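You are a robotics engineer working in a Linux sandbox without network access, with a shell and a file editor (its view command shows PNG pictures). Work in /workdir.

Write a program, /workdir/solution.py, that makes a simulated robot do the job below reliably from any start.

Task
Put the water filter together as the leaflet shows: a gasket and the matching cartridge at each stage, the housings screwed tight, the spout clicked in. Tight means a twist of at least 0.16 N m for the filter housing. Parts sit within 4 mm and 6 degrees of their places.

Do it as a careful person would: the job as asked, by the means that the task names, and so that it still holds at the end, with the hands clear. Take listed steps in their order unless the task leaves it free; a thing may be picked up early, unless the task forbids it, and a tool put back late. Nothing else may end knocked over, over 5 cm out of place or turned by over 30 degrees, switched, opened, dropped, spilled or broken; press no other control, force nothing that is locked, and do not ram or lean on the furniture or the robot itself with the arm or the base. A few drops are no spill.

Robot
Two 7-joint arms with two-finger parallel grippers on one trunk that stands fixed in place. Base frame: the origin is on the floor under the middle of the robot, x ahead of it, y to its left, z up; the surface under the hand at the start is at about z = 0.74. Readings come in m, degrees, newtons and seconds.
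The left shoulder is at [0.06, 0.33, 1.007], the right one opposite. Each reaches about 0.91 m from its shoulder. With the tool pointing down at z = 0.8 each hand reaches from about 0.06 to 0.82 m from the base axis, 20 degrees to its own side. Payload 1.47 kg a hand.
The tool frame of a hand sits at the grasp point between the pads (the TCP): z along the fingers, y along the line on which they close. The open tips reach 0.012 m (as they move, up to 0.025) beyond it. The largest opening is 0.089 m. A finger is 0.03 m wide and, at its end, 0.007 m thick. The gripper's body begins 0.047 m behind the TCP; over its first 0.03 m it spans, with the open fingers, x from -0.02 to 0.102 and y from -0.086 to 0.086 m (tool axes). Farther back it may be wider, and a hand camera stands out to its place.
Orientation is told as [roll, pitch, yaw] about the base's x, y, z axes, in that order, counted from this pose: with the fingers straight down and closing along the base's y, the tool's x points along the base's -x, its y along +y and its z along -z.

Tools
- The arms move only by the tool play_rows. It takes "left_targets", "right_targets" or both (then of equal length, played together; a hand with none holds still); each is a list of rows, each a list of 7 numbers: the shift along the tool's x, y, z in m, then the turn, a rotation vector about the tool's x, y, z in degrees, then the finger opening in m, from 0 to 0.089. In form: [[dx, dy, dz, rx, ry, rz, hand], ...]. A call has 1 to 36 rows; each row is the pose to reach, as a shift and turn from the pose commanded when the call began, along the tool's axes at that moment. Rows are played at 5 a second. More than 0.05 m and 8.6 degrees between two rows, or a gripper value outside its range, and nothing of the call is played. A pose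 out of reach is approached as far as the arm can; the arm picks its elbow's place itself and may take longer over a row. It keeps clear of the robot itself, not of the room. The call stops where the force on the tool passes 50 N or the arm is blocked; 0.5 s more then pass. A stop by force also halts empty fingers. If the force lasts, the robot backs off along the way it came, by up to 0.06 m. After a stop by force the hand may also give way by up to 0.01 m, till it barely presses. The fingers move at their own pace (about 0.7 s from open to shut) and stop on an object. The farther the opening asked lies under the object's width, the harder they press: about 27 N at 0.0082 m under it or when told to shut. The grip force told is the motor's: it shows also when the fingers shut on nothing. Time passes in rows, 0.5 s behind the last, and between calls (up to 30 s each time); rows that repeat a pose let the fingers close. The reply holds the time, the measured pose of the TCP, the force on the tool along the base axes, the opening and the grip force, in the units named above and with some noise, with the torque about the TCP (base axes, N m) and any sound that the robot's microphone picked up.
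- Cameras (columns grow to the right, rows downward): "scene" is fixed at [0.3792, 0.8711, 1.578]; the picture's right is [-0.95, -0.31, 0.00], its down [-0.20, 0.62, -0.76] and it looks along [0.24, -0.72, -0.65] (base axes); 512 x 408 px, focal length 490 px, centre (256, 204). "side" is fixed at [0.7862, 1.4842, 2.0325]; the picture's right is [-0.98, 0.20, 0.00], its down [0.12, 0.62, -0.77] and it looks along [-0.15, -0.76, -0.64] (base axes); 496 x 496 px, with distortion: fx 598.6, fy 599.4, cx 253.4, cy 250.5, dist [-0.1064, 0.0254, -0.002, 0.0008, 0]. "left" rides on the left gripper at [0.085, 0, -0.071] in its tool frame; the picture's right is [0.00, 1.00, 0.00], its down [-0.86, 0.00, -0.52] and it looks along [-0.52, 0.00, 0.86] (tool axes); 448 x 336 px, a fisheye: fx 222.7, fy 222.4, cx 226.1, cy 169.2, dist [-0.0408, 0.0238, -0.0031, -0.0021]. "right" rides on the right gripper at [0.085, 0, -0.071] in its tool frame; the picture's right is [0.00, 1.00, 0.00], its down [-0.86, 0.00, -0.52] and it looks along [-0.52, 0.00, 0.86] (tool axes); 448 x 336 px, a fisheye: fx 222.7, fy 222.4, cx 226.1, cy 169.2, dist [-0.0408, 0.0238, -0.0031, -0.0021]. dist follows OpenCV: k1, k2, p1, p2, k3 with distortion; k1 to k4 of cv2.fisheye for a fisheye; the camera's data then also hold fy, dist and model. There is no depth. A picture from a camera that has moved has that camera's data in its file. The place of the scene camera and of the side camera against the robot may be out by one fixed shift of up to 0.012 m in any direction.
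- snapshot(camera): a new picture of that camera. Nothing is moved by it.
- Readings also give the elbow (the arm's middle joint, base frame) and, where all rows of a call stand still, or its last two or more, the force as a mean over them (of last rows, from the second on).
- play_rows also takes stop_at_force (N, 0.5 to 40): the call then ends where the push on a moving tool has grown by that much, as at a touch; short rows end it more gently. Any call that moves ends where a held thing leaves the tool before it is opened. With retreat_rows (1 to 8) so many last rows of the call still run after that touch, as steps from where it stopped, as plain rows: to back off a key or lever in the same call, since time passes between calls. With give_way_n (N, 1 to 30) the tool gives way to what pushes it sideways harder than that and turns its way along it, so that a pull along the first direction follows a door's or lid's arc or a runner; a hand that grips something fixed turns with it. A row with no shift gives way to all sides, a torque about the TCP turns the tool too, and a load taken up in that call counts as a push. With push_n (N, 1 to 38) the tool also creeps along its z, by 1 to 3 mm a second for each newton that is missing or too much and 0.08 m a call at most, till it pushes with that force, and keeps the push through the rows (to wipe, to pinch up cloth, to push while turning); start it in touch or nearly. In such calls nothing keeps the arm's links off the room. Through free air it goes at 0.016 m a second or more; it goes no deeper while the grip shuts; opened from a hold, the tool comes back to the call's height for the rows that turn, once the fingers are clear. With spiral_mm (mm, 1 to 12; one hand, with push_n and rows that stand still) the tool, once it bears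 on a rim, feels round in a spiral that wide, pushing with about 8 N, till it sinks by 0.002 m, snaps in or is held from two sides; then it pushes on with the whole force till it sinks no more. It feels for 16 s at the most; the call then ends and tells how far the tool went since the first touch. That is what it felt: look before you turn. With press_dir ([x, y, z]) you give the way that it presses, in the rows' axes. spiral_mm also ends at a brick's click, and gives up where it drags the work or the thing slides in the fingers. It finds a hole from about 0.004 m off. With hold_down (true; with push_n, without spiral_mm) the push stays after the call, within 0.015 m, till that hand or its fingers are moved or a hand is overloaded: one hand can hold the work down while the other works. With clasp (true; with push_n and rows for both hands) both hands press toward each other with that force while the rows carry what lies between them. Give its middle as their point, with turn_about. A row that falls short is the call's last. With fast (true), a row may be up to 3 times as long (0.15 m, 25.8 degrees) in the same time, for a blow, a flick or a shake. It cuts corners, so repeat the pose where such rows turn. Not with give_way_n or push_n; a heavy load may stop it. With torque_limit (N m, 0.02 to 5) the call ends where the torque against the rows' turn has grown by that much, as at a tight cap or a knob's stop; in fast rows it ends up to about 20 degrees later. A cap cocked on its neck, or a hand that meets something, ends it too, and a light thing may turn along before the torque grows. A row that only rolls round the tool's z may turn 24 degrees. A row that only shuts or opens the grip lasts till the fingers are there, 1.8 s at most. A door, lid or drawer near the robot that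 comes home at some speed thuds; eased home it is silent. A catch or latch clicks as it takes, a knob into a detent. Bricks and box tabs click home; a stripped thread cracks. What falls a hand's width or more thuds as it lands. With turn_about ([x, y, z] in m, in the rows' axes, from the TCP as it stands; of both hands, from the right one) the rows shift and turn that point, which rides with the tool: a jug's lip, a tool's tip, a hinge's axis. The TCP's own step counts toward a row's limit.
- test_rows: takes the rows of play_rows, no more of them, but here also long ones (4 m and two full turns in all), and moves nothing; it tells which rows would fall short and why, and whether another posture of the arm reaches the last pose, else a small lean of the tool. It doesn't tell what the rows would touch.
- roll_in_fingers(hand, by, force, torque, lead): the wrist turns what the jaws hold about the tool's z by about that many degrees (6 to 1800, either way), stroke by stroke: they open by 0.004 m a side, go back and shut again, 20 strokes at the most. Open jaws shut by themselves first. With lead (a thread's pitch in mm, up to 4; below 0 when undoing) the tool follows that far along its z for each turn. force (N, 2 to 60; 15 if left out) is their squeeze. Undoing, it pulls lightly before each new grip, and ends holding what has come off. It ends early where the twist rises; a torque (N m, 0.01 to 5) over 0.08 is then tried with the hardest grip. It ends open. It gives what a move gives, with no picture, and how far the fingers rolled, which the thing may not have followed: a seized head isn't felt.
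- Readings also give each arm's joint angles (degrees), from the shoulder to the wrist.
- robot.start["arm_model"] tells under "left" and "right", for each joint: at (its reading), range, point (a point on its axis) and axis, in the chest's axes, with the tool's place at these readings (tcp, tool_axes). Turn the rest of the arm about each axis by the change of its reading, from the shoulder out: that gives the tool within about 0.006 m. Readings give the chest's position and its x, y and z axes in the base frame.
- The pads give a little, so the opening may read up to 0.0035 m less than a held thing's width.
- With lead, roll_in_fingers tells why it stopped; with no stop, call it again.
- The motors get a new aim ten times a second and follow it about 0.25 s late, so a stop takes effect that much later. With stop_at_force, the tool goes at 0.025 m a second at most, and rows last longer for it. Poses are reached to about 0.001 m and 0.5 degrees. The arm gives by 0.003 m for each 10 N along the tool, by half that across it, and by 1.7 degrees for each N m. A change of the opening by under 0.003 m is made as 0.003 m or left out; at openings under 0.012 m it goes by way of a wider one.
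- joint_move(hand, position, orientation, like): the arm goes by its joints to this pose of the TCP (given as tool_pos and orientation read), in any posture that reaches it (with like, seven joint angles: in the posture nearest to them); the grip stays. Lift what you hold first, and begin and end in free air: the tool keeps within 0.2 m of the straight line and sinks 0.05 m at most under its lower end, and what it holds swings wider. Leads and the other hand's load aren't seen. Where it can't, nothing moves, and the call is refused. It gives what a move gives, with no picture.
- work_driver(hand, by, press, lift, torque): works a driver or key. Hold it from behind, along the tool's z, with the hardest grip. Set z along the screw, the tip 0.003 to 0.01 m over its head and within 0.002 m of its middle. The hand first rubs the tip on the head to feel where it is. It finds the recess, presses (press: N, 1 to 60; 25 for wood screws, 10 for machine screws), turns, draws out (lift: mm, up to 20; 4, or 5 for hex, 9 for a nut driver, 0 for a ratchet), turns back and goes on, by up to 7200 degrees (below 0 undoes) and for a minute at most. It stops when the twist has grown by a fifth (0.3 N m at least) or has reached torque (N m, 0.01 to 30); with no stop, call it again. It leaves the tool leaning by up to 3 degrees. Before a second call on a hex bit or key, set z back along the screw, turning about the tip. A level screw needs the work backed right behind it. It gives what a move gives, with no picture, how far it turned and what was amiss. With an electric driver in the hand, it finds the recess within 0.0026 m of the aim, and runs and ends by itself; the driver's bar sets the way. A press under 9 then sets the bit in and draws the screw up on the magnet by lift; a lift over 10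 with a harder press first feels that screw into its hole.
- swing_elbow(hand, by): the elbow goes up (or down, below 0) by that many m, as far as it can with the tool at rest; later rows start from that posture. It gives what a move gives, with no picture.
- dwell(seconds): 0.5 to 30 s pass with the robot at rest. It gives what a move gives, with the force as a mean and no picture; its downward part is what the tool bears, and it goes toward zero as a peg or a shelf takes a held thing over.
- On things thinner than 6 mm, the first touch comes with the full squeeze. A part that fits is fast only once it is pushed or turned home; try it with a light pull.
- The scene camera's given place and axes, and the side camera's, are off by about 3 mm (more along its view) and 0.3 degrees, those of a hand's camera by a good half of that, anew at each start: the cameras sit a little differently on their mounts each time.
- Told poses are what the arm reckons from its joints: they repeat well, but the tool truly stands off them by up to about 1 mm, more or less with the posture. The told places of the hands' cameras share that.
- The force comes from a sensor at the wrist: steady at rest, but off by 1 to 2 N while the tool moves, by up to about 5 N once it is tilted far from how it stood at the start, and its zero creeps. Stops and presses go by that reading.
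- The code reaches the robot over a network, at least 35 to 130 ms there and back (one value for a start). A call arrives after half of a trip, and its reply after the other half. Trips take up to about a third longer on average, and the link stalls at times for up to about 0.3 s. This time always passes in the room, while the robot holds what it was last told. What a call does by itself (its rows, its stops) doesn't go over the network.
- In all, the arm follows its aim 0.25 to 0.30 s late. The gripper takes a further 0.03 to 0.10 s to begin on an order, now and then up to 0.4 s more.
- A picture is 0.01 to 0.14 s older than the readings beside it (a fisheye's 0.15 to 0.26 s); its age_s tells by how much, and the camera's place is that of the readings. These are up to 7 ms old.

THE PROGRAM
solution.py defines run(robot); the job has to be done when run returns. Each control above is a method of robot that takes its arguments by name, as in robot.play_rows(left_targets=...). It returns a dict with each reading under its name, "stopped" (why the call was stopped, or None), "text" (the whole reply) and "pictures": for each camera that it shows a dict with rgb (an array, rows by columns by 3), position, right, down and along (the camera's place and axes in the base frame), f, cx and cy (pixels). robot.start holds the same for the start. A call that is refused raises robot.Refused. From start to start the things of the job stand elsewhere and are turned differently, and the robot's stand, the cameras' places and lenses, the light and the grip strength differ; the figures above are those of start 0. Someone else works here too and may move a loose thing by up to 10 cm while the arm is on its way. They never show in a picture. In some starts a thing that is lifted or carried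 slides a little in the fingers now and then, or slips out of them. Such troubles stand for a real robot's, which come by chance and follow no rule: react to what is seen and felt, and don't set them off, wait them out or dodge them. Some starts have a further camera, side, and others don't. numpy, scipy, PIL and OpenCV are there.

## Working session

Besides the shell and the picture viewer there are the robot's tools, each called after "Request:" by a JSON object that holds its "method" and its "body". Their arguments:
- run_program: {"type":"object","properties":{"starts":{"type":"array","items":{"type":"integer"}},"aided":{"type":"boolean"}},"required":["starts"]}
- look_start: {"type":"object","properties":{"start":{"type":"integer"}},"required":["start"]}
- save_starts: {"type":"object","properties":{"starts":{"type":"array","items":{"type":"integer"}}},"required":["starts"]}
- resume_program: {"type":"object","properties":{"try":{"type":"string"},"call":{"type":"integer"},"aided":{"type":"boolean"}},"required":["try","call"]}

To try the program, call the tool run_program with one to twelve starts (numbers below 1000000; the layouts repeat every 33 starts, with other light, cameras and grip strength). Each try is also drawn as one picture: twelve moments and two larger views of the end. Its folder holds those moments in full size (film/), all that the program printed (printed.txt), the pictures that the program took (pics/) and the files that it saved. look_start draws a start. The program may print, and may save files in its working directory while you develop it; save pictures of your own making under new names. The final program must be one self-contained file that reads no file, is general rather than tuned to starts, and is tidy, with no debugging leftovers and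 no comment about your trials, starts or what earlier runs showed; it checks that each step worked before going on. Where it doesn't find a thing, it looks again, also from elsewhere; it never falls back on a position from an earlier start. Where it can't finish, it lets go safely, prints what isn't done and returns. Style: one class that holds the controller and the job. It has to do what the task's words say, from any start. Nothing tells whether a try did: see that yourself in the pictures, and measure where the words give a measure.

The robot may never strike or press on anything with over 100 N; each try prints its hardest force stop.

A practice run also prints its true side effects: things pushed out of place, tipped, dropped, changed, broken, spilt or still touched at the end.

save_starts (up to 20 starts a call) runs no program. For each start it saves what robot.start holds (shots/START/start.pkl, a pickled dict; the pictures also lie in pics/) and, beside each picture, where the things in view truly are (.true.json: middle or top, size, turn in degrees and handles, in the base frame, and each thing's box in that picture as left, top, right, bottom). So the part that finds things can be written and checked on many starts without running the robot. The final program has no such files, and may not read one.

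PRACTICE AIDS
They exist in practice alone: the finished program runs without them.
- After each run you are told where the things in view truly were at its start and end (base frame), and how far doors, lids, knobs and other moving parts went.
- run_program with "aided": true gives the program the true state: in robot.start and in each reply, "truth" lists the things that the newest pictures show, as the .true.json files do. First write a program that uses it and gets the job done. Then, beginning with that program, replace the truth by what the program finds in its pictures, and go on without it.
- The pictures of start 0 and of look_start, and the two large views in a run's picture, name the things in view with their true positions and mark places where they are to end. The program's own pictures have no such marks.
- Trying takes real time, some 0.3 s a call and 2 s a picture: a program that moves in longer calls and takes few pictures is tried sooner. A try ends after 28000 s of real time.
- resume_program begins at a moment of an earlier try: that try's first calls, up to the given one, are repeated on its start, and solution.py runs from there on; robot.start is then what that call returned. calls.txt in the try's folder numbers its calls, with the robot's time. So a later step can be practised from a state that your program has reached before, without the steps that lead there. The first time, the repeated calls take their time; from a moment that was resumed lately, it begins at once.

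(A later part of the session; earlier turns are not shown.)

Request:
{"method": "run_program", "body": {"starts": [311,312,313,314,315,316,317,318,319,320,321,322]}}

```text
start 311: the program ran to its end; ended at 845 s after 442 calls; force stops 0; side effects: none; picture: runs/049_start311/film.png
truly, at the start (base frame, m): rubber gasket middle [0.667, 0.399, 0.755], turned -90.0 degrees; sediment cartridge middle [0.735, 0.311, 0.791], turned -172.0 degrees; rubber gasket middle [0.667, 0.311, 0.755], turned -90.0 degrees; carbon cartridge middle [0.75, 0.222, 0.791], turned -90.0 degrees; rubber gasket middle [0.666, 0.223, 0.755], turned -90.0 degrees; mineral cartridge middle [0.751, 0.398, 0.791], turned -90.0 degrees; filter housing middle [0.747, -0.231, 0.804], turned -124.0 degrees; filter housing middle [0.756, -0.334, 0.804], turned -85.0 degrees; filter housing middle [0.764, -0.421, 0.804], turned -85.0 degrees; gooseneck spout middle [0.642, -0.3, 0.837], turned -85.0 degrees
truly, at the end (base frame, m): rubber gasket middle [0.647, 0.107, 0.775], turned -91.0 degrees; sediment cartridge middle [0.647, 0.107, 0.835], turned 171.0 degrees; rubber gasket middle [0.644, 0.019, 0.775], turned -92.0 degrees; carbon cartridge middle [0.645, 0.02, 0.835], turned -91.0 degrees; rubber gasket middle [0.642, -0.068, 0.775], turned -106.0 degrees; mineral cartridge middle [0.643, -0.069, 0.835], turned -137.0 degrees; filter housing middle [0.647, 0.107, 0.838], turned -94.0 degrees; filter housing middle [0.645, 0.019, 0.838], turned 6.0 degrees; filter housing middle [0.643, -0.069, 0.838], turned -38.0 degrees; gooseneck spout middle [0.612, -0.145, 0.867], turned -90.0 degrees
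The water filter is put together.

start 312: the program ran to its end; ended at 871 s after 463 calls; force stops 0; side effects: none; picture: runs/049_start312/film.png
truly, at the start (base frame, m): rubber gasket middle [0.637, 0.498, 0.755], turned -74.0 degrees; sediment cartridge middle [0.71, 0.464, 0.791], turned 10.0 degrees; rubber gasket middle [0.661, 0.414, 0.755], turned -74.0 degrees; carbon cartridge middle [0.743, 0.398, 0.791], turned 12.0 degrees; rubber gasket middle [0.686, 0.329, 0.755], turned -74.0 degrees; mineral cartridge middle [0.726, 0.551, 0.791], turned 61.0 degrees; filter housing middle [0.754, -0.163, 0.804], turned -92.0 degrees; filter housing middle [0.751, -0.251, 0.804], turned -92.0 degrees; filter housing middle [0.747, -0.339, 0.804], turned -92.0 degrees; gooseneck spout middle [0.642, -0.202, 0.837], turned -92.0 degrees
truly, at the end (base frame, m): rubber gasket middle [0.645, 0.206, 0.775], turned -135.0 degrees; sediment cartridge middle [0.645, 0.207, 0.835], turned -19.0 degrees; rubber gasket middle [0.644, 0.119, 0.775], turned -105.0 degrees; carbon cartridge middle [0.644, 0.119, 0.835], turned -16.0 degrees; rubber gasket middle [0.643, 0.03, 0.775], turned -91.0 degrees; mineral cartridge middle [0.643, 0.03, 0.835], turned 15.0 degrees; filter housing middle [0.645, 0.206, 0.838], turned -39.0 degrees; filter housing middle [0.644, 0.118, 0.838], turned -99.0 degrees; filter housing middle [0.643, 0.03, 0.838], turned -54.0 degrees; gooseneck spout middle [0.614, -0.046, 0.867], turned -90.0 degrees; parts tray middle [0.702, 0.425, 0.746], turned -74.0 degrees
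The water filter is put together.

start 313: the program ran to its end; ended at 889 s after 496 calls; force stops 0; side effects: none; picture: runs/049_start313/film.png
truly, at the start (base frame, m): rubber gasket middle [0.665, 0.455, 0.755], turned -88.0 degrees; sediment cartridge middle [0.751, 0.369, 0.791], turned -88.0 degrees; rubber gasket middle [0.667, 0.367, 0.755], turned -88.0 degrees; carbon cartridge middle [0.755, 0.312, 0.791], turned 9.0 degrees; rubber gasket middle [0.67, 0.279, 0.755], turned -88.0 degrees; mineral cartridge middle [0.749, 0.457, 0.791], turned -88.0 degrees; filter housing middle [0.746, -0.196, 0.804], turned -88.0 degrees; filter housing middle [0.748, -0.284, 0.804], turned -88.0 degrees; filter housing middle [0.751, -0.372, 0.804], turned -88.0 degrees; gooseneck spout middle [0.637, -0.244, 0.837], turned -88.0 degrees
truly, at the end (base frame, m): rubber gasket middle [0.647, 0.158, 0.775], turned -137.0 degrees; sediment cartridge middle [0.648, 0.156, 0.835], turned -107.0 degrees; rubber gasket middle [0.645, 0.069, 0.775], turned -92.0 degrees; carbon cartridge middle [0.645, 0.069, 0.835], turned -14.0 degrees; rubber gasket middle [0.641, -0.019, 0.775], turned -92.0 degrees; mineral cartridge middle [0.642, -0.019, 0.835], turned -136.0 degrees; filter housing middle [0.647, 0.157, 0.838], turned -85.0 degrees; filter housing middle [0.645, 0.069, 0.838], turned -83.0 degrees; filter housing middle [0.642, -0.019, 0.838], turned -22.0 degrees; gooseneck spout middle [0.611, -0.095, 0.867], turned -90.0 degrees
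The water filter is put together.

start 314: the program ran to its end; ended at 830 s after 429 calls; force stops 0; side effects: none; picture: runs/049_start314/film.png
truly, at the start (base frame, m): rubber gasket middle [0.663, 0.304, 0.755], turned -90.0 degrees; sediment cartridge middle [0.728, 0.213, 0.791], turned 10.0 degrees; rubber gasket middle [0.663, 0.216, 0.755], turned -90.0 degrees; carbon cartridge middle [0.747, 0.128, 0.791], turned -90.0 degrees; rubber gasket middle [0.663, 0.128, 0.755], turned -90.0 degrees; mineral cartridge middle [0.732, 0.274, 0.791], turned -4.0 degrees; filter housing middle [0.756, -0.365, 0.804], turned -95.0 degrees; filter housing middle [0.749, -0.453, 0.804], turned -95.0 degrees; filter housing middle [0.741, -0.541, 0.804], turned -95.0 degrees; gooseneck spout middle [0.643, -0.4, 0.837], turned -95.0 degrees; parts tray middle [0.705, 0.216, 0.746], turned -90.0 degrees
truly, at the end (base frame, m): rubber gasket middle [0.646, 0.006, 0.775], turned -121.0 degrees; sediment cartridge middle [0.646, 0.006, 0.835], turned -1.0 degrees; rubber gasket middle [0.644, -0.082, 0.775], turned -106.0 degrees; carbon cartridge middle [0.644, -0.082, 0.835], turned -105.0 degrees; rubber gasket middle [0.644, -0.169, 0.775], turned -106.0 degrees; mineral cartridge middle [0.643, -0.17, 0.835], turned 11.0 degrees; filter housing middle [0.646, 0.006, 0.838], turned -85.0 degrees; filter housing middle [0.645, -0.082, 0.838], turned -53.0 degrees; filter housing middle [0.643, -0.17, 0.838], turned -84.0 degrees; gooseneck spout middle [0.614, -0.246, 0.867], turned -90.0 degrees
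The water filter is put together.

start 315: the program ran to its end; ended at 1137 s after 688 calls; force stops 0; side effects: none; picture: runs/049_start315/film.png
truly, at the start (base frame, m): rubber gasket middle [0.653, 0.351, 0.755], turned -89.0 degrees; sediment cartridge middle [0.749, 0.289, 0.791], turned 94.0 degrees; rubber gasket middle [0.654, 0.263, 0.755], turned -89.0 degrees; carbon cartridge middle [0.725, 0.192, 0.791], turned 52.0 degrees; rubber gasket middle [0.656, 0.175, 0.755], turned -89.0 degrees; mineral cartridge middle [0.737, 0.352, 0.791], turned -89.0 degrees; filter housing middle [0.747, -0.324, 0.804], turned -87.0 degrees; filter housing middle [0.753, -0.412, 0.804], turned -87.0 degrees; filter housing middle [0.713, -0.513, 0.773], turned -1.0 degrees; gooseneck spout middle [0.64, -0.375, 0.837], turned -86.0 degrees
truly, at the end (base frame, m): rubber gasket middle [0.646, 0.056, 0.775], turned -92.0 degrees; sediment cartridge middle [0.647, 0.056, 0.835], turned 73.0 degrees; rubber gasket middle [0.643, -0.032, 0.775], turned -92.0 degrees; carbon cartridge middle [0.644, -0.033, 0.835], turned 35.0 degrees; rubber gasket middle [0.641, -0.12, 0.775], turned -107.0 degrees; mineral cartridge middle [0.641, -0.12, 0.835], turned -171.0 degrees; filter housing middle [0.644, -0.032, 0.838], turned 156.0 degrees; filter housing middle [0.647, 0.056, 0.838], turned -115.0 degrees; filter housing middle [0.641, -0.12, 0.838], turned 139.0 degrees; gooseneck spout middle [0.61, -0.196, 0.867], turned -91.0 degrees
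truly, parts that move: tall freezer door turns from 0 (shut) to 112 (open) degrees: 0 at the start, 0 to 0 on the way, 0 at the end
Trouble: the mineral slipped out of the fingers.
Trouble: the sediment slipped out of the fingers.
Trouble: the housing slipped out of the fingers.
Trouble: the fingers missed the housing.
The water filter is put together.

start 316: the program ran to its end; ended at 906 s after 493 calls; force stops 0; side effects: none; picture: runs/049_start316/film.png
truly, at the start (base frame, m): rubber gasket middle [0.669, 0.464, 0.755], turned -92.0 degrees; sediment cartridge middle [0.734, 0.343, 0.791], turned -4.0 degrees; rubber gasket middle [0.666, 0.376, 0.755], turned -92.0 degrees; carbon cartridge middle [0.747, 0.285, 0.791], turned -92.0 degrees; rubber gasket middle [0.663, 0.288, 0.755], turned -92.0 degrees; mineral cartridge middle [0.753, 0.461, 0.791], turned -92.0 degrees; filter housing middle [0.768, -0.249, 0.804], turned 164.0 degrees; filter housing middle [0.738, -0.346, 0.804], turned -104.0 degrees; filter housing middle [0.64, -0.411, 0.804], turned -162.0 degrees; gooseneck spout middle [0.642, -0.276, 0.837], turned -104.0 degrees; filter base middle [0.645, 0.038, 0.772], turned -90.0 degrees; parts tray middle [0.709, -0.338, 0.759], turned -104.0 degrees
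truly, at the end (base frame, m): rubber gasket middle [0.649, 0.156, 0.775], turned -137.0 degrees; sediment cartridge middle [0.65, 0.156, 0.835], turned -19.0 degrees; rubber gasket middle [0.645, 0.069, 0.775], turned -123.0 degrees; carbon cartridge middle [0.645, 0.068, 0.835], turned -108.0 degrees; rubber gasket middle [0.641, -0.019, 0.775], turned -92.0 degrees; mineral cartridge middle [0.641, -0.02, 0.835], turned -145.0 degrees; filter housing middle [0.65, 0.156, 0.838], turned -164.0 degrees; filter housing middle [0.645, 0.068, 0.838], turned -42.0 degrees; filter housing middle [0.641, -0.019, 0.838], turned -15.0 degrees; gooseneck spout middle [0.609, -0.095, 0.867], turned -91.0 degrees
Trouble: the housing slipped out of the fingers.
The water filter is put together.

start 317: the program ran to its end; ended at 821 s after 437 calls; force stops 0; side effects: none; picture: runs/049_start317/film.png
truly, at the start (base frame, m): rubber gasket middle [0.666, 0.421, 0.755], turned -96.0 degrees; sediment cartridge middle [0.741, 0.325, 0.791], turned -96.0 degrees; rubber gasket middle [0.658, 0.333, 0.755], turned -96.0 degrees; carbon cartridge middle [0.742, 0.211, 0.791], turned 169.0 degrees; rubber gasket middle [0.649, 0.246, 0.755], turned -96.0 degrees; mineral cartridge middle [0.741, 0.401, 0.791], turned 156.0 degrees; filter housing middle [0.743, -0.248, 0.804], turned 94.0 degrees; filter housing middle [0.739, -0.342, 0.804], turned -80.0 degrees; filter housing middle [0.755, -0.429, 0.804], turned -80.0 degrees; gooseneck spout middle [0.623, -0.318, 0.837], turned -80.0 degrees
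truly, at the end (base frame, m): rubber gasket middle [0.644, 0.106, 0.775], turned -136.0 degrees; sediment cartridge middle [0.645, 0.105, 0.835], turned -106.0 degrees; rubber gasket middle [0.644, 0.017, 0.775], turned -91.0 degrees; carbon cartridge middle [0.643, 0.017, 0.835], turned 144.0 degrees; rubber gasket middle [0.641, -0.07, 0.775], turned -107.0 degrees; mineral cartridge middle [0.642, -0.07, 0.835], turned 119.0 degrees; filter housing middle [0.645, 0.106, 0.838], turned 117.0 degrees; filter housing middle [0.643, 0.018, 0.838], turned 1.0 degrees; filter housing middle [0.642, -0.07, 0.838], turned -40.0 degrees; gooseneck spout middle [0.612, -0.147, 0.867], turned -90.0 degrees
The water filter is put together.

start 318: the program ran to its end; ended at 883 s after 471 calls; force stops 0; side effects: none; picture: runs/049_start318/film.png
truly, at the start (base frame, m): rubber gasket middle [0.662, 0.392, 0.755], turned -91.0 degrees; sediment cartridge middle [0.745, 0.303, 0.791], turned -91.0 degrees; rubber gasket middle [0.661, 0.304, 0.755], turned -91.0 degrees; carbon cartridge middle [0.755, 0.241, 0.791], turned -97.0 degrees; rubber gasket middle [0.66, 0.216, 0.755], turned -91.0 degrees; mineral cartridge middle [0.731, 0.382, 0.791], turned 126.0 degrees; filter housing middle [0.727, -0.258, 0.773], turned -143.0 degrees; filter housing middle [0.735, -0.341, 0.804], turned -90.0 degrees; filter housing middle [0.735, -0.429, 0.804], turned -90.0 degrees; gooseneck spout middle [0.625, -0.297, 0.837], turned -90.0 degrees
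truly, at the end (base frame, m): rubber gasket middle [0.645, 0.106, 0.775], turned -91.0 degrees; sediment cartridge middle [0.644, 0.105, 0.835], turned -106.0 degrees; rubber gasket middle [0.644, 0.018, 0.775], turned -91.0 degrees; carbon cartridge middle [0.644, 0.018, 0.835], turned -112.0 degrees; rubber gasket middle [0.643, -0.07, 0.775], turned -103.0 degrees; mineral cartridge middle [0.643, -0.07, 0.835], turned 74.0 degrees; filter housing middle [0.642, -0.07, 0.838], turned -143.0 degrees; filter housing middle [0.645, 0.106, 0.838], turned -100.0 degrees; filter housing middle [0.643, 0.018, 0.838], turned -39.0 degrees; gooseneck spout middle [0.613, -0.146, 0.867], turned -90.0 degrees
The water filter is put together.

start 319: the program ran to its end; ended at 869 s after 468 calls; force stops 0; side effects: none; picture: runs/049_start319/film.png
truly, at the start (base frame, m): rubber gasket middle [0.663, 0.404, 0.755], turned -90.0 degrees; sediment cartridge middle [0.768, 0.352, 0.791], turned 8.0 degrees; rubber gasket middle [0.663, 0.316, 0.755], turned -90.0 degrees; carbon cartridge middle [0.726, 0.297, 0.791], turned -9.0 degrees; rubber gasket middle [0.663, 0.228, 0.755], turned -90.0 degrees; mineral cartridge middle [0.747, 0.404, 0.791], turned -90.0 degrees; filter housing middle [0.765, -0.276, 0.804], turned -107.0 degrees; filter housing middle [0.685, -0.356, 0.773], turned 18.0 degrees; filter housing middle [0.647, -0.43, 0.804], turned -79.0 degrees; gooseneck spout middle [0.647, -0.285, 0.837], turned -107.0 degrees; filter base middle [0.645, -0.012, 0.772], turned -90.0 degrees
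truly, at the end (base frame, m): rubber gasket middle [0.647, 0.108, 0.775], turned -136.0 degrees; sediment cartridge middle [0.648, 0.107, 0.835], turned 8.0 degrees; rubber gasket middle [0.646, 0.02, 0.775], turned -121.0 degrees; carbon cartridge middle [0.646, 0.019, 0.835], turned -40.0 degrees; rubber gasket middle [0.644, -0.069, 0.775], turned -16.0 degrees; mineral cartridge middle [0.644, -0.069, 0.835], turned -106.0 degrees; filter housing middle [0.648, 0.107, 0.838], turned -100.0 degrees; filter housing middle [0.644, -0.069, 0.838], turned 135.0 degrees; filter housing middle [0.646, 0.019, 0.838], turned -25.0 degrees; gooseneck spout middle [0.614, -0.145, 0.867], turned -90.0 degrees
The water filter is put together.

start 320: the program ran to its end; ended at 986 s after 544 calls; force stops 0; side effects: none; picture: runs/049_start320/film.png
truly, at the start (base frame, m): rubber gasket middle [0.664, 0.398, 0.755], turned -89.0 degrees; sediment cartridge middle [0.755, 0.334, 0.791], turned 104.0 degrees; rubber gasket middle [0.665, 0.31, 0.755], turned -89.0 degrees; carbon cartridge middle [0.766, 0.22, 0.791], turned -71.0 degrees; rubber gasket middle [0.667, 0.222, 0.755], turned -89.0 degrees; mineral cartridge middle [0.748, 0.399, 0.791], turned -89.0 degrees; filter housing middle [0.738, -0.286, 0.804], turned -86.0 degrees; filter housing middle [0.745, -0.374, 0.804], turned -86.0 degrees; filter housing middle [0.673, -0.424, 0.773], turned 95.0 degrees; gooseneck spout middle [0.632, -0.338, 0.837], turned -86.0 degrees
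truly, at the end (base frame, m): rubber gasket middle [0.643, 0.105, 0.775], turned -91.0 degrees; sediment cartridge middle [0.642, 0.106, 0.835], turned 89.0 degrees; rubber gasket middle [0.64, 0.018, 0.775], turned -91.0 degrees; carbon cartridge middle [0.642, 0.018, 0.835], turned -68.0 degrees; rubber gasket middle [0.64, -0.07, 0.775], turned -106.0 degrees; mineral cartridge middle [0.64, -0.071, 0.835], turned -129.0 degrees; filter housing middle [0.642, 0.106, 0.838], turned -79.0 degrees; filter housing middle [0.641, 0.018, 0.838], turned -6.0 degrees; filter housing middle [0.64, -0.07, 0.838], turned -139.0 degrees; gooseneck spout middle [0.611, -0.146, 0.867], turned -90.0 degrees
Trouble: the housing is not seen to sit in its place.
Trouble: the housing holds on to the base.
The water filter is put together.

start 321: the program ran to its end; ended at 851 s after 442 calls; force stops 0; side effects: none; picture: runs/049_start321/film.png
truly, at the start (base frame, m): rubber gasket middle [0.697, 0.45, 0.755], turned -100.0 degrees; sediment cartridge middle [0.765, 0.349, 0.791], turned -100.0 degrees; rubber gasket middle [0.682, 0.363, 0.755], turned -100.0 degrees; carbon cartridge middle [0.751, 0.262, 0.791], turned -100.0 degrees; rubber gasket middle [0.668, 0.276, 0.755], turned -100.0 degrees; mineral cartridge middle [0.791, 0.4, 0.791], turned 94.0 degrees; filter housing middle [0.75, -0.253, 0.804], turned -95.0 degrees; filter housing middle [0.742, -0.341, 0.804], turned -95.0 degrees; filter housing middle [0.747, -0.429, 0.804], turned -8.0 degrees; gooseneck spout middle [0.636, -0.288, 0.837], turned -95.0 degrees
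truly, at the end (base frame, m): rubber gasket middle [0.648, 0.108, 0.775], turned -137.0 degrees; sediment cartridge middle [0.648, 0.107, 0.835], turned -106.0 degrees; rubber gasket middle [0.646, 0.018, 0.775], turned -151.0 degrees; carbon cartridge middle [0.646, 0.019, 0.835], turned -121.0 degrees; rubber gasket middle [0.643, -0.069, 0.775], turned -106.0 degrees; mineral cartridge middle [0.643, -0.069, 0.835], turned 43.0 degrees; filter housing middle [0.648, 0.107, 0.838], turned -84.0 degrees; filter housing middle [0.646, 0.019, 0.838], turned -85.0 degrees; filter housing middle [0.643, -0.069, 0.838], turned 32.0 degrees; gooseneck spout middle [0.613, -0.145, 0.867], turned -91.0 degrees
The water filter is put together.

start 322: the program ran to its end; ended at 914 s after 478 calls; force stops 0; side effects: none; picture: runs/049_start322/film.png
truly, at the start (base frame, m): rubber gasket middle [0.659, 0.426, 0.755], turned -86.0 degrees; sediment cartridge middle [0.759, 0.32, 0.791], turned 58.0 degrees; rubber gasket middle [0.665, 0.338, 0.755], turned -86.0 degrees; carbon cartridge middle [0.755, 0.256, 0.791], turned -86.0 degrees; rubber gasket middle [0.671, 0.251, 0.755], turned -86.0 degrees; mineral cartridge middle [0.756, 0.456, 0.791], turned -38.0 degrees; filter housing middle [0.715, -0.248, 0.773], turned 1.0 degrees; filter housing middle [0.743, -0.355, 0.804], turned -95.0 degrees; filter housing middle [0.662, -0.451, 0.804], turned 102.0 degrees; gooseneck spout middle [0.637, -0.301, 0.837], turned -95.0 degrees
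truly, at the end (base frame, m): rubber gasket middle [0.646, 0.107, 0.775], turned -92.0 degrees; sediment cartridge middle [0.647, 0.107, 0.835], turned 38.0 degrees; rubber gasket middle [0.643, 0.019, 0.775], turned -92.0 degrees; carbon cartridge middle [0.643, 0.019, 0.835], turned -107.0 degrees; rubber gasket middle [0.639, -0.069, 0.775], turned -107.0 degrees; mineral cartridge middle [0.64, -0.069, 0.835], turned -89.0 degrees; filter housing middle [0.64, -0.069, 0.838], turned -143.0 degrees; filter housing middle [0.647, 0.107, 0.838], turned -55.0 degrees; filter housing middle [0.643, 0.019, 0.838], turned 158.0 degrees; gooseneck spout middle [0.608, -0.145, 0.867], turned -90.0 degrees
The water filter is put together.
```

```bash
cd /workdir; grep -B14 -A22 "not seen to sit" runs/049_start320/log.txt | cut -c1-190; echo ======; grep -B22 -A14 "fingers missed" runs/049_start315/log.txt | grep -v "NO [34]" | cut -c1-190; echo =====; grep -H "leant\|thud\|FEEL\|TRAVEL FAILED\|blocked" runs/049_start*/log.txt | cut -c1-180
```

```text
     v56 housing OK 1 ev 0.33 0.84 0.97 sc 1.32 [739.4 -285.8 804.5] tilt 0.0
     v57 housing OK 1 ev 0.61 0.77 0.33 sc 0.93 [739.2 -285.4 804.5] tilt 0.0
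   413/312 grip right housing lean 18 twist 228 gap 0.058 27.6 miss [-0.5 0.1 0.1] Fz 0.6
   425/316 lower to [726.0] got [524.6 80.4 740.0] F [-0.6, -0.3, 0.8] gap 0.058 27.9 lean 18 twist 183
       fit_load v58 1 1 score 0.80 tilt 0.4
       fit_load v58 1 1 score 0.80 tilt 0.4
     in hand change True [-1.1 1.1 -0.4] [-0.3 -0.3 -0. ]
     v59 base OK 1 ev 0.28 0.33 0.32 sc 0.49 [644.9 -12.8 740.0] tilt 0.0
       fit_load v59 1 1 score 0.57 tilt 0.3
   441/329 lower to [808.5] got [645.4 104.5 808.4] F [-0.6, -0.3, -0.9] gap 0.0577 27.7 lean 18 twist 188
   444/330 lower to [775.5] got [645.0 105.4 785.8] F [-1.7, -0.4, 0.5] gap 0.0577 28.1 lean 18 twist 188
   461/331 play_rows ['the right tool went since the first touch: [-0.0058, -0.0004, -0.0004]']
   461/331 FEEL
     v60 housing OK 1 ev 0.61 0.43 0.13 sc 0.49 [641.4 106.5 844.0] tilt 0.8
!! Trouble: the housing is not seen to sit in its place.
     v61 housing OK 1 ev 0.79 0.64 0.38 sc 0.83 [640.3 105.5 844.0] tilt 0.8
     v62 housing OK 1 ev 0.81 0.62 0.44 sc 0.84 [640.2 105.3 844.0] tilt 0.8
   482/347 grip left housing lean 0 twist 125 gap 0.058 28.0 miss [-0.8 -0.4 0.8] Fz 0.6
!! Trouble: the housing holds on to the base.
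     v65 base OK 1 ev 0.52 0.88 0.70 sc 1.23 [642.9 -13.2 740.0] tilt 0.0
     v65 housing OK 2 ev 0.86 0.69 0.48 sc 0.93 [640.9 105.6 843.5] tilt 0.4
505/360 screw_housing(0,) cpu 29
     v66 base OK 1 ev 0.51 0.73 0.52 sc 0.99 [641.5 -13.1 740.0] tilt 0.0
   521/370 grip left housing lean 0 twist 270 gap 0.0577 27.9 miss [-0.7 0.3 0.4] Fz 0.5
   592/371 roll_in_fingers STOP the twist at the wrist rose to the torque asked for
   592/371 rolled 1068.0 8 [639.9 105.8 889.6]
594/372 fit_housing(1,) cpu 29
     v67 housing OK 1 ev 0.63 0.77 0.51 sc 1.02 [745.4 -373.8 804.5] tilt 0.0
     v68 housing OK 1 ev 0.77 0.70 0.36 sc 0.88 [744.2 -373.8 804.5] tilt 0.0
   611/387 grip right housing lean 10 twist 156 gap 0.0573 27.9 miss [-0.0 -0.4 0.6] Fz 1.5
   625/392 lower to [726.0] got [525.1 0.2 743.7] F [0.2, 0.1, 1.4] gap 0.0577 27.5 lean 10 twist 190
       fit_load v69 1 1 score 0.68 tilt 0.6
       fit_load v69 1 1 score 0.68 tilt 0.6
     in hand change True [0.2 0.6 0.0] [-0.1  0.6 -0. ]
     v70 base OK 1 ev 0.35 0.69 0.69 sc 1.03 [642.0 -12.0 740.0] tilt 0.0
       fit_load v70 1 1 score 0.65 tilt 0.4
   642/405 lower to [808.5] got [641.6 18.4 808.3] F [-0.5, 0.2, -0.6] gap 0.0577 27.6 lean 9 twist 195
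======
     v78 housing OK 3 ev 0.99 0.50 0.35 sc 0.68 [740.3 -321.0 772.2] tilt 87.7
     v79 housing OK 1 ev 0.68 0.79 0.74 sc 1.16 [751.4 -413.2 804.5] tilt 0.0
     v80 housing OK 1 ev 0.70 0.84 0.68 sc 1.18 [753.1 -411.3 804.5] tilt 0.0
   533/417 grip right housing lean 10 twist 268 gap 0.0581 28.1 miss [0.1 -0.7 -0.2] Fz 0.2
   548/422 lower to [726.0] got [525.6 80.2 739.9] F [0.1, 0.6, -0.1] gap 0.0581 27.7 lean 10 twist 199
       fit_load v81 1 1 score 0.96 tilt 0.2
       fit_load v81 1 1 score 0.94 tilt 0.2
     in hand change True [-1.2 0.1 -0.2] [-0.1 -0.1 -0. ]
     v82 base OK 1 ev 0.26 0.55 0.58 sc 0.84 [644.9 -62.8 740.0] tilt 0.0
       fit_load v82 1 1 score 0.76 tilt 0.0
   564/435 lower to [808.5] got [643.5 54.4 808.4] F [0.3, 0.4, -1.5] gap 0.0581 27.6 lean 10 twist 192
   567/436 lower to [775.5] got [643.4 55.2 783.3] F [-2.3, 0.3, -0.1] gap 0.0581 27.8 lean 10 twist 192
     v83 housing OK 1 ev 0.75 0.69 0.53 sc 0.95 [643.1 55.0 844.0] tilt 0.9
571/439 screw_housing(0,) cpu 36
     v84 base OK 1 ev 0.49 0.64 0.41 sc 0.84 [643.6 -62.8 740.0] tilt 0.0
   588/450 grip left housing lean 0 twist 270 gap 0.0574 28.0 miss [0.7 -0.4 0.1] Fz 0.2
   660/451 roll_in_fingers STOP the twist at the wrist rose to the torque asked for
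   660/451 rolled 1069.0 8 [644.7 55.9 888.3]
662/452 fit_housing(1,) cpu 37
     v85 housing OK 1 ev 0.80 0.41 0.27 sc 0.54 [739.4 -322.1 772.2] tilt 87.7
     v86 housing OK 1 ev 0.81 0.45 0.36 sc 0.63 [739.6 -322.2 772.2] tilt 87.7
   682/468 grip right housing lean 2 twist 94 gap 0.0752 0.1 miss [-0.5 0.7 -0.3] Fz 0.0
!! Trouble: the fingers missed the housing.
     v89 base OK 1 ev 0.57 0.95 0.70 sc 1.30 [644.0 -62.0 740.0] tilt 0.0
     v89 housing NO 2 ev 0.86 0.30 0.00 sc 0.30 [645.1 -31.9 848.3] tilt 1.9
   694/477 scan (-0.35, (0, 35, 75, 120), 0.3, 0.63) {}
   694/483 TRAVEL FAILED right [583.2 -417.8 976.4] [ 0.1  0.  -1. ] tw 10 lag 0.8 cannot 6 J[-5, 18, 36, 95, -12, 54, -175]
     v92 tray OK 3 ev 0.79 0.89 0.88 sc 1.33 [722.4 -412.8 740.0] tilt 0.0
     v92 housing OK 3 ev 0.99 0.69 0.36 sc 0.87 [710.4 -511.8 775.0] tilt 90.1
     v92 spout OK 3 ev 0.99 0.48 0.29 sc 0.62 [668.3 -372.8 837.0] tilt 1.7
     v92 housing OK 3 ev 0.90 0.82 0.42 sc 1.04 [731.8 -218.2 770.3] tilt 90.1
     v92 housing OK 3 ev 0.99 0.73 0.41 sc 0.94 [732.9 -213.7 768.8] tilt 87.1
     v93 housing OK 1 ev 0.90 0.56 0.12 sc 0.61 [731.5 -213.0 768.8] tilt 87.1
     v94 housing OK 1 ev 0.90 0.45 0.17 sc 0.53 [731.6 -213.9 768.8] tilt 87.1
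   717/505 grip right housing lean 2 twist 264 gap 0.0578 27.6 miss [0.2 -0.3 -0.4] Fz -0.2
   718/506 SET DOWN
=====
runs/049_start314/log.txt:   529/319 TRAVEL FAILED right [584.8 -80.8 894.0] [ 0. -0. -1.] tw 259 lag 0.5 cannot 0 J[21, 17, 7, 111, -2, 51, -74]
runs/049_start315/log.txt:   694/483 TRAVEL FAILED right [583.2 -417.8 976.4] [ 0.1  0.  -1. ] tw 10 lag 0.8 cannot 6 J[-5, 18, 36, 95, -12, 54, -175]
runs/049_start315/log.txt:   982/627 FEEL
runs/049_start316/log.txt:   618/386 FEEL
runs/049_start320/log.txt:   461/331 FEEL
```

```bash
cd /workdir && cat src/b_vision.py
```

```text
# ---------------------------------------------------------------------- outlines
# A shape is a table of edge points: place, tangent, the two faces that meet there, and rounding.

def edge_table(points, tangents, front, back, radius):
    columns = np.broadcast_arrays(points, tangents, front, back)
    return np.hstack([*columns, np.full((len(points), 1), radius)])


def crease(points, one, two, radius=0.0):
    return np.vstack([edge_table(points, np.cross(a, b), a, b, radius) for a, b in ((one, two), (two, one))])


def tube(line, radius):
    tangents = unit(np.gradient(line, axis=0))
    return np.vstack([edge_table(line, way * tangents, 0.0, 0.0, radius) for way in (1, -1)])


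def frame_shape(half, z, face, rounding=0.0):
    """The four level edges of a box's top or bottom face."""
    tables = []
    for out in heading(np.arange(0, 360, 90.0)):
        side = np.cross(UP, out)
        span = abs(side[:2]) @ half - 0.006
        line = out * (abs(out[:2]) @ half - rounding) + np.outer(np.linspace(-span, span, int(span / 0.005)), side)
        tables.append(crease(line + z * UP - rounding * face, out, face, rounding))
    return np.vstack(tables)


def drum_shape(radius, low, high):
    out = heading(np.arange(0, 360, 12.0))
    line = np.outer(np.linspace(low + 0.003, high - 0.003, 2 + int((high - low) / 0.007)), UP)
    return np.vstack([tube(line, radius), crease(radius * out + low * UP, out, -UP),
                      crease(radius * out + high * UP, out, UP)])


def rim_shape(radius, z, face, near_side=False):
    """The round edge of a level face, wherever that face shows; or only where the wall under it shows too."""
    out = heading(np.arange(0, 360, 12.0))
    return edge_table(abs(radius) * out + z * UP, np.sign(radius) * np.cross(face, out), face, -out * near_side, 0.0)


SHAPES = {"base": frame_shape(BASE_HALF, BASE_TOP - TABLE, UP, 0.004),
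          "tray": np.vstack([frame_shape(TRAY_HALF, RIB_TOP - TABLE, UP), frame_shape(TRAY_HALF, 0, -UP)]),
          "gasket": tube(0.0254 * heading(np.arange(0, 360, 10.0)) + 0.0023 * UP, 0.0031),
          "spout": np.vstack([tube(spout_line(), TUBE_RADIUS), drum_shape(0.009, 0.015, 0.052),
                              tube(np.linspace(0.002 * UP, 0.011 * UP, 4), TUBE_RADIUS)]),
          "housing": np.vstack([drum_shape(0.0286, 0.103, 0.118), rim_shape(0.026, 0.1205, UP, near_side=True),
                                drum_shape(0.029, 0.001, 0.0145), rim_shape(-0.0235, 0.0145, UP),
                                rim_shape(-0.0235, 0.001, -UP)]),
          **dict.fromkeys(CARTRIDGES, np.vstack([drum_shape(0.0186, 0.001, 0.095),
                                                 rim_shape(0.0187, 0.095, UP, near_side=True)]))}

# The colour map of each kind, and for some the mix of red, green and blue in which they outshine what is round them.
COLOUR = {"base": "white", "tray": "green", "gasket": "red", "housing": "white", "spout": "chrome",
          "sediment": "white", "carbon": "black", "mineral": "blue"}
MIX = {"base": (0, 0, 1), "tray": (-1, 1, 0), "gasket": (0.5, -1.25, 0)}

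# What proves a thing to be there: in a search, the least share of its outline with an edge on it and the least
# contrast; in a look at where it should be, the least score.
PROOF = {"base": (0.4, 0.2, 0.4), "tray": (0.4, 0.2, 0.4), "gasket": (0.5, 0.4, 0.55),
         "housing": (0.48, 0.24, 0.46), "spout": (0.22, 0.38, 0.55),
         "sediment": (0.55, 0.35, 0.56), "carbon": (0.55, 0.35, 0.7), "mineral": (0.55, 0.35, 0.7)}


def outline(shape, foot, axes, eye):
    """The edge points, the way out of the silhouette at each, and whether each is on the silhouette.

    `foot` and `axes` may hold many poses at once.
    """
    points, tangents, front, back, radius = shape[:, :3], shape[:, 3:6], shape[:, 6:9], shape[:, 9:12], shape[:, 12:]
    rays = points - (eye - foot)[..., None, :] @ axes
    shown = ((rays * front).sum(-1) <= 0) & ((rays * back).sum(-1) >= 0)
    out = np.cross(rays, tangents)
    distance = np.sqrt((out ** 2).sum(-1, keepdims=True)) + 1e-9
    out /= distance
    sine = np.minimum(radius / distance, 0.7)
    points = points + radius * (np.sqrt(1 - sine ** 2) * out - sine * np.cross(tangents, out))
    to_base = np.swapaxes(axes, -1, -2)
    return foot[..., None, :] + points @ to_base, out @ to_base, shown & (distance[..., 0] > 2 * radius[:, 0])


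# ---------------------------------------------------------------------- pictures

def ramp(x, zero, one):
    return np.clip((x - zero) / (one - zero), 0, 1)


def chroma(rgb):
    red, green, blue = np.log(cv2.GaussianBlur(rgb, (0, 0), 0.6) + 4).transpose(2, 0, 1)
    return red - green, blue - green


def balanced(rgb):
    """The picture with exposure and colour cast evened out on the table's wood."""
    rgb = rgb.astype(np.float32)
    red, blue = chroma(rgb)
    wood = (abs(red - 0.43) < 0.2) & (abs(blue + 0.58) < 0.17)
    return rgb * np.float32(WOOD / np.median(rgb[wood], 0)) if wood.sum() > 1000 else rgb


def colour_maps(rgb):
    red, blue = chroma(rgb)
    light = rgb.max(-1)
    green = ramp(red, 0.2, 0.08) * ramp(blue, -0.08, -0.16) * ramp(red + blue, -0.1, -0.24) * ramp(light, 210, 180)
    smooth = cv2.GaussianBlur(rgb, (0, 0), 0.8)
    detail = np.linalg.norm(cv2.morphologyEx(smooth, cv2.MORPH_GRADIENT, np.ones((3, 3))), axis=-1)
    plain = np.maximum(green, ramp(red - blue, 0.55, 0.8))
    pale = ramp(rgb[..., 2], 85, 125) * ramp(abs(red - 0.11), 0.25, 0.15) * ramp(blue, -0.42, -0.3)
    grey = ramp(red + blue, -0.22, -0.1) * ramp(red, 0.45, 0.3) * ramp(blue - red, 0.5, 0.3)
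    return {"green": green, "white": pale * (1 - green), "black": grey * ramp(light, 110, 78),
            "red": ramp(red + blue, 0.15, 0.35) * ramp(red, 0.4, 0.6), "blue": ramp(blue - red, 0.25, 0.55),
            "chrome": ramp(cv2.GaussianBlur(detail * (1 - plain), (0, 0), 1.2), 6, 24)}


def project(view, points):
    local = (points - view.eye) @ view.axes
    off_axis = np.hypot(local[..., 0], local[..., 1]) + 1e-9
    angle = np.minimum(np.arctan2(off_axis, local[..., 2]), 1.5)
    bent = angle * np.polyval([*view.lens[::-1], 1], angle * angle)
    return local[..., :2] * (bent / off_axis)[..., None] * view.focal + view.centre


def sample(image, pixels):
    """The image's values at these places; 0 outside it."""
    flat = pixels.reshape(-1, 2).astype(np.float32)
    padded = np.resize(flat, (len(flat) // 1024 + 1, 1024, 2))
    values = cv2.remap(image, padded, None, cv2.INTER_LINEAR)
    return values.reshape(-1, *image.shape[2:])[:len(flat)].reshape(pixels.shape[:-1] + image.shape[2:])


def new_view(picture, pose, gap):
    """A picture of a hand's fisheye, with a mask of the pixels that the gripper leaves free."""
    rgb = balanced(picture["rgb"])
    view = SimpleNamespace(pose=pose, rgb=rgb, maps=colour_maps(rgb), eye=np.array(picture["position"], float),
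                           axes=np.array([picture["right"], picture["down"], picture["along"]], float).T,
                           focal=np.array([picture["f"], picture.get("fy", picture["f"])]),
                           centre=np.array([picture["cx"], picture["cy"]]) - 0.5, lens=list(picture["dist"])[:4])
    view.free = np.zeros(rgb.shape[:2], np.float32)
    cv2.circle(view.free[2:-2, 2:-2], tuple(int(v) - 2 for v in view.centre), int(0.97 * view.focal[0]), 1, -1)
    mask_gripper(view, pose, gap)
    return view


def mask_gripper(view, pose, gap):
    for corners in gripper_blocks(gap):
        hull = cv2.convexHull(project(view, pose[0] + corners @ pose[1].T).round().astype(np.int32))
        cv2.fillConvexPoly(view.free, hull, 0)
        cv2.polylines(view.free, [hull], True, 0, 4)


def gripper_blocks(gap):
    """Convex blocks in the tool frame that cover the fingers and the palm."""
    tip, half = tip_reach(gap), gap / 2
    knuckle = np.interp(gap, [0, 0.04, 0.066, 0.089], [0.052, 0.070, 0.081, 0.088])
    blocks = [list(product((-0.03, 0.031), np.linspace(-0.056, 0.056, 7), (-0.047, -0.06)))]
    for side in (1, -1):
        root = list(product((-0.016, 0.016), side * np.array([half - 0.001, half + 0.018]), [tip - 0.046]))
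        blocks.append(root + list(product((-0.016, 0.016), side * np.array([half - 0.001, half + 0.008]), [tip])))
        blocks.append(root + list(product((-0.012, 0.012), side * np.array([0.03, knuckle]), (tip - 0.07, -0.075))))
    return [np.array(block) for block in blocks]


def remount(view, change):
    """Shifts and turns the camera on its hand by a small change, told in the tool's axes."""
    frame = view.pose[1]
    view.eye = view.eye + frame @ change[:3]
    view.axes = Rotation.from_rotvec(frame @ change[3:]).as_matrix() @ view.axes


def in_sight(view, points, others):
    """How far each point is in the picture, clear of the gripper and not behind one of the other things."""
    way = points[:, None] + np.arange(0.004, 0.16, 0.005)[:, None] * unit(view.eye - points)[:, None]
    clear = np.all([(distance_to(thing, way) > 0).all(1) for thing in others], 0)
    return clear & (sample(view.free, project(view, points)) > 0.99)


def silhouette(part, view, others):
    """The points of the part's outline that are in sight, the way out at each, and their share of the whole."""
    points, out, shown = outline(SHAPES[part.kind], part.foot, part.axes, view.eye)
    seen = in_sight(view, points[shown], others)
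    if part.kind == "housing":
        seen &= in_sight(view, points[shown], [new_part("cap", *pose_of(part))])
    return points[shown][seen], out[shown][seen], seen.sum() / (len(seen) + 1)


def find_edges(view, mix, points, out, reach):
    """Looks `reach` pixels to both sides of each point for the edge.

    Gives the size of a pixel there, the edge's offset in pixels, and how much it is to be trusted.
    """
    pixels = project(view, points)
    across = project(view, points + 1e-4 * out) - pixels
    pixel_size = 1e-4 / np.linalg.norm(across, axis=-1)
    steps = np.arange(-reach - 1, reach + 1.1, 0.5)
    lines = pixels[:, None] + steps[:, None] * unit(across)[:, None]
    profile = gaussian_filter1d(sample(view.rgb, lines), 1.0, axis=1)
    slope = profile[:, :-2] - profile[:, 2:]
    slope = np.linalg.norm(slope, axis=-1) if mix is None else slope @ mix
    steps, rows = steps[1:-1], np.arange(len(points))
    best = 1 + np.argmax((slope * (1 - 0.6 * (steps / reach) ** 2))[:, 1:-1], 1)
    before, peak, after = (slope[rows, best + k] for k in (-1, 0, 1))
    offset = steps[best] + np.clip(0.25 * (after - before) / np.maximum(2 * peak - before - after, 1e-3), -0.5, 0.5)
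    free = sample(view.free, lines[rows, best + 1]) * sample(view.free, pixels)
    return pixel_size, offset, ramp(peak, 3, 12) * (free > 0.99)


def refine(part, views, spread, reaches=(5, 3, 2, 2), others=(), frame=np.eye(3), camera_spread=0.0):
    """Moves the part until its outline lies on the edges in the views.

    `spread` tells how far it may be off: along the axes of `frame`, and round them in degrees.
    With a `camera_spread` the camera's mounting is fitted too, and its change is returned.
    """
    spread = np.r_[spread[:3], np.radians(spread[3:]), 0.3, camera_spread * np.repeat([0.002, 0.004], 3)] + 1e-9
    total = np.zeros(13)
    for reach in reaches:
        pivot, lines = middle(part), []
        for view in views:
            (points, out, _), tool = silhouette(part, view, others), view.pose[1]
            if len(points):
                pixel_size, offset, trust = find_edges(view, MIX.get(part.kind), points, out, reach)
                effects = np.c_[out @ frame, np.cross(points - pivot, out) @ frame, pixel_size,
                                -out @ tool, -np.cross(points - view.eye, out) @ tool] / pixel_size[:, None]
                lines.append(np.c_[effects * spread, offset, trust])
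        if not lines:
            break
        effects, offset, trust = np.split(np.vstack(lines), [13, 14], axis=1)
        miss = offset
        for tolerance in np.geomspace(reach, 0.15 * reach, 6):
            weighted = effects * trust / (1 + (miss / tolerance) ** 2) ** 2
            step = np.linalg.solve(weighted.T @ effects + np.eye(13), (weighted * offset).sum(0) - total)
            miss = offset - effects @ step[:, None]
        total = (total + step) * (np.arange(13) != 6)
        step *= spread
        swing = Rotation.from_rotvec(frame @ step[3:6]).as_matrix()
        part.foot, part.axes = pivot + frame @ step[:3] + swing @ (part.foot - pivot), swing @ part.axes
        for view in views if camera_spread else ():
            remount(view, step[7:])
    return (total * spread)[7:]


def evidence(part, views, others=()):
    """How well the views bear the part out.

    Gives the share of its outline that is in sight, the share of that with an edge right on it,
    and how sharply the part's colour ends there.
    """
    colour, mix = COLOUR[part.kind], MIX.get(part.kind)
    shares, scores = [], [np.zeros((1, 2))]
    for view in views:
        points, out, share = silhouette(part, view, others)
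        shares.append(share)
        if len(points):
            _, offset, trust = find_edges(view, mix, points, out, 2)
            inner = sample(view.maps[colour], project(view, points - 0.0025 * out))
            outer = sample(view.maps[colour], project(view, points + 0.005 * out))
            scores.append(np.c_[trust * (abs(offset) < 1), inner - outer])
    return (max(shares), *np.vstack(scores).mean(0))


def score_of(part, views, others):
    share, edges, contrast = evidence(part, views, others)
    return (edges + contrast / 2) * (share > 0.15)


def best_fit(parts, views, spread, others, frame=np.eye(3)):
    """Fits each guess to the views and gives the one that explains the most; the first is the likeliest beforehand."""
    def merit(part):
        refine(part, views, spread, (5, 3, 2, 2), others, frame)
        share, edges, contrast = evidence(part, views, others)
        return share * (edges + contrast / 2 - 0.2 + 0.05 * (part is parts[0]))

    return max(parts, key=merit)


def resting_poses(kind):
    """The ways in which a thing can rest on the table, a tray or the base: (height of its foot, axes)."""
    yaws = [turn(UP, yaw) for yaw in np.arange(0, 360, 7.5)]
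    if kind in ("base", "tray"):
        return [(TABLE, turn(UP, yaw)) for yaw in np.arange(-48, 49, 3) * (1 if kind == "base" else 1.9)]
    if kind == "gasket":
        return [(z, np.eye(3)) for z in (RIB_TOP, TRAY_FLOOR - 0.002, BASE_TOP)]
    if kind == "spout":
        on_its_side = [(height, turn([way, 0, 0], tilt)) for way in (1, -1)
                       for height, tilt in ((0.008, 90), (0.022, 96), (0.036, 100), (0.05, 105), (0.005, 80))]
        on_its_nozzle = [(height, turn([0, -1, 0], tilt)) for height, tilt in ((0.054, 86), (0.038, 79))]
        return [(TABLE + height, yaw @ axes) for yaw in yaws for height, axes in on_its_side + on_its_nozzle]
    radius, length = SIZE[kind]
    lying = [(TRAY_FLOOR - 0.001 + radius, yaw @ turn([0, -1, 0], 90)) for yaw in yaws]
    propped_up = [(TABLE + 0.32 * length + 0.94 * radius, yaw @ turn([0, -1, 0], 110)) for yaw in yaws]
    return [(TRAY_FLOOR - 0.001, np.eye(3))] + lying[:48 if kind == "housing" else 24] + propped_up


def guesses(kind, views, low, high, step=0.004):
    """Resting poses between two corners of the table, from the one that fits the views best on down."""
    xs, ys = (np.arange(a - 0.14, b + 0.14, step) for a, b in zip(low, high))
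    grid = np.stack([*np.meshgrid(xs, ys, indexing="ij"), np.zeros((len(xs), len(ys)))], -1)
    eye = np.mean([view.eye for view in views], 0) - at_height((np.array(low) + high) / 2, 0)

    @cache
    def plane(level):
        pixels = [project(view, grid + level * step * UP) for view in views]
        free = [sample(view.free, p) for view, p in zip(views, pixels)]
        seen = sum(sample(view.maps[COLOUR[kind]], p) * f for view, p, f in zip(views, pixels, free))
        return seen / np.maximum(sum(free), min(2, len(views)))

    found = []
    for z, axes in resting_poses(kind):
        centre = at_height(middle(new_part(kind, z * UP, axes)), 0)
        points, out, shown = outline(SHAPES[kind], z * UP - centre, axes, eye)
        score = np.zeros(grid.shape[:2], np.float32)
        for depth, sign in ((-0.003, 1), (0.007, -1)):
            for i, j, level in ((points + depth * out)[shown] / step).round().astype(int):
                score += sign * np.roll(plane(level), (-i, -j), (0, 1))
        score *= ((grid[..., :2] >= low) & (grid[..., :2] <= high)).all(-1) / shown.sum()
        peaks = (score == cv2.dilate(score, np.ones((7, 7)))) & (score > 0.1)
        found += [(s, new_part(kind, p + z * UP - centre, axes)) for s, p in zip(score[peaks], grid[peaks])]
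    return sorted(found, key=lambda entry: -entry[0])


def ribbing(housing, views, height):
    """How strongly the housing's band at this height shows the cap's 22 ribs."""
    strengths = [0.0]
    for view in views:
        angles = bearing((view.eye - along(housing, height)) @ housing.axes) + np.arange(-50, 51, 2.0)
        pixels = project(view, along(housing, height) + 0.0285 * heading(angles) @ housing.axes.T)
        if sample(view.free, pixels).min() > 0.99:
            shade = np.log(sample(view.rgb, pixels).mean(-1) + 4)
            ripple = np.clip(shade - gaussian_filter1d(shade, 4), -0.03, 0.03)
            strengths.append(abs(ripple @ np.exp(22j * np.radians(angles))))
    return sum(strengths) / max(1, len(strengths) - 1)


def has_cap_at_foot(housing, views):
    """Whether a lying housing has been taken for the wrong way round."""
    return ribbing(housing, views, 0.009) > ribbing(housing, views, 0.112)
```

```bash
cd /workdir && grep -B7 -A6 "FEEL" runs/049_start315/log.txt runs/049_start316/log.txt | cut -c24-200; cat dev/vw.py | head -30; grep -n "v7[0-9] housing OK\|slipped" runs/049_start315/log.txt | cut -c1-150
```

```text
xt-       fit_load v109 1 1 score 1.11 tilt 0.6
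xt-     in hand change True [-0.3 -0.5 -0.1] [ 0.3  0.5 -0. ]
xt-     v110 base OK 1 ev 0.37 0.78 0.62 sc 1.09 [642.7 -61.9 740.0] tilt 0.0
xt-       fit_load v110 1 1 score 1.05 tilt 0.3
xt-   962/625 lower to [808.5] got [641.1 -120.5 808.6] F [0.7, 0.1, -1.6] gap 0.0578 27.8 lean 0 twist 294
xt-   965/626 lower to [775.5] got [641.6 -120.9 789.6] F [1.6, 0.3, -0.1] gap 0.0578 28.0 lean 0 twist 294
xt-   982/627 play_rows ['the right tool went since the first touch: [-0.0028, 0.0, 0.0005]']
xt:   982/627 FEEL
xt-     v111 housing OK 1 ev 0.84 0.85 0.46 sc 1.08 [641.2 -120.4 844.0] tilt 0.1
xt-987/630 screw_housing(2,) cpu 50
xt-     v112 base OK 1 ev 0.39 0.97 0.86 sc 1.40 [643.1 -62.3 740.0] tilt 0.0
xt-   997/639 grip right housing lean 0 twist 270 gap 0.0578 27.6 miss [0.2 -0.1 -0.4] Fz -0.2
xt-   1068/640 roll_in_fingers STOP the twist at the wrist rose to the torque asked for
xt-   1068/640 rolled 1059.0 8 [640.4 -120.5 887.2]

xt-       fit_load v68 1 1 score 0.89 tilt 0.5
xt-     in hand change True [-1.1 0.5 -0.4] [-0.3 -0.2 -0.1]
xt-     v69 base OK 1 ev 0.28 0.57 0.53 sc 0.83 [645.6 38.9 740.0] tilt 0.0
xt-       fit_load v69 1 1 score 0.69 tilt 0.1
xt-   598/384 lower to [808.5] got [644.9 67.9 808.5] F [-0.2, -0.6, -1.9] gap 0.0572 27.8 lean 18 twist 191
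xt-   601/385 lower to [775.5] got [645.5 69.0 788.4] F [-0.2, -0.2, -0.3] gap 0.0576 28.4 lean 18 twist 191
xt-   618/386 play_rows ['the right tool went since the first touch: [-0.0029, -0.0001, 0.0006]']
xt:   618/386 FEEL
xt-     v70 housing OK 1 ev 0.49 0.62 0.55 sc 0.90 [645.3 68.7 844.1] tilt 0.1
xt-622/389 screw_housing(1,) cpu 31
xt-     v71 base OK 1 ev 0.49 0.90 0.53 sc 1.16 [646.7 37.2 740.0] tilt 0.0
xt-   640/400 grip left housing lean 0 twist 270 gap 0.0572 27.7 miss [-1.8 -0.3 0.3] Fz 0.3
xt-   711/401 roll_in_fingers STOP the twist at the wrist rose to the torque asked for
xt-   711/401 rolled 1068.0 8 [645.4 68.3 889.0]
import sys,glob,pickle; sys.path.insert(0,'/workdir/dev')
from pv import *
def LV(run):
    D=pickle.load(open(f'/workdir/runs/{run}/views.pkl','rb'))
    for d in D: d['pic']['rgb']=cv2.imdecode(d['pic']['rgb'],1)
    return D
def mk(d):
    v=V(d); remount(v,d['mount']); v.things=[SimpleNamespace(**t) for t in d['things']]; v.load=d['load'] and moved(SimpleNamespace(**d['load']),v.pose); v.truth=d['truth']; v.gap=d['gap']; v.tag=d['tag']; return v
if __name__=='__main__':
    ims=[];tags=[]
    for a in sys.argv[2:]:
        run,idx=a.split(':'); D=LV(run)
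        for i in eval('['+idx+']'):
            v=mk(D[i]); ims.append(draw(v,[v.load] if v.load and 'd' in sys.argv[1] else [],2)); tags.append(f'{run[4:]} v{i} {D[i]["tag"][:14]}')
    n=int(sys.argv[1][0]); mont(ims,n,'/workdir/view/v1.png',min(1,1900/n/896),tags)
73:!! Trouble: the mineral slipped out of the fingers.
108:!! Trouble: the sediment slipped out of the fingers.
139:     v71 housing OK 1 ev 0.63 0.74 0.62 sc 1.05 [747.1 -324.3 804.5] tilt 0.0
140:     v72 housing OK 1 ev 0.76 0.84 0.63 sc 1.15 [747.0 -324.7 804.5] tilt 0.0
143:!! Trouble: the housing slipped out of the fingers.
148:     v78 housing OK 3 ev 0.99 0.81 0.58 sc 1.10 [752.2 -411.3 804.5] tilt 0.0
149:     v78 housing OK 3 ev 0.98 0.67 0.33 sc 0.84 [710.4 -511.5 774.4] tilt 90.1
151:     v78 housing OK 3 ev 0.99 0.50 0.35 sc 0.68 [740.3 -321.0 772.2] tilt 87.7
152:     v79 housing OK 1 ev 0.68 0.79 0.74 sc 1.16 [751.4 -413.2 804.5] tilt 0.0
```

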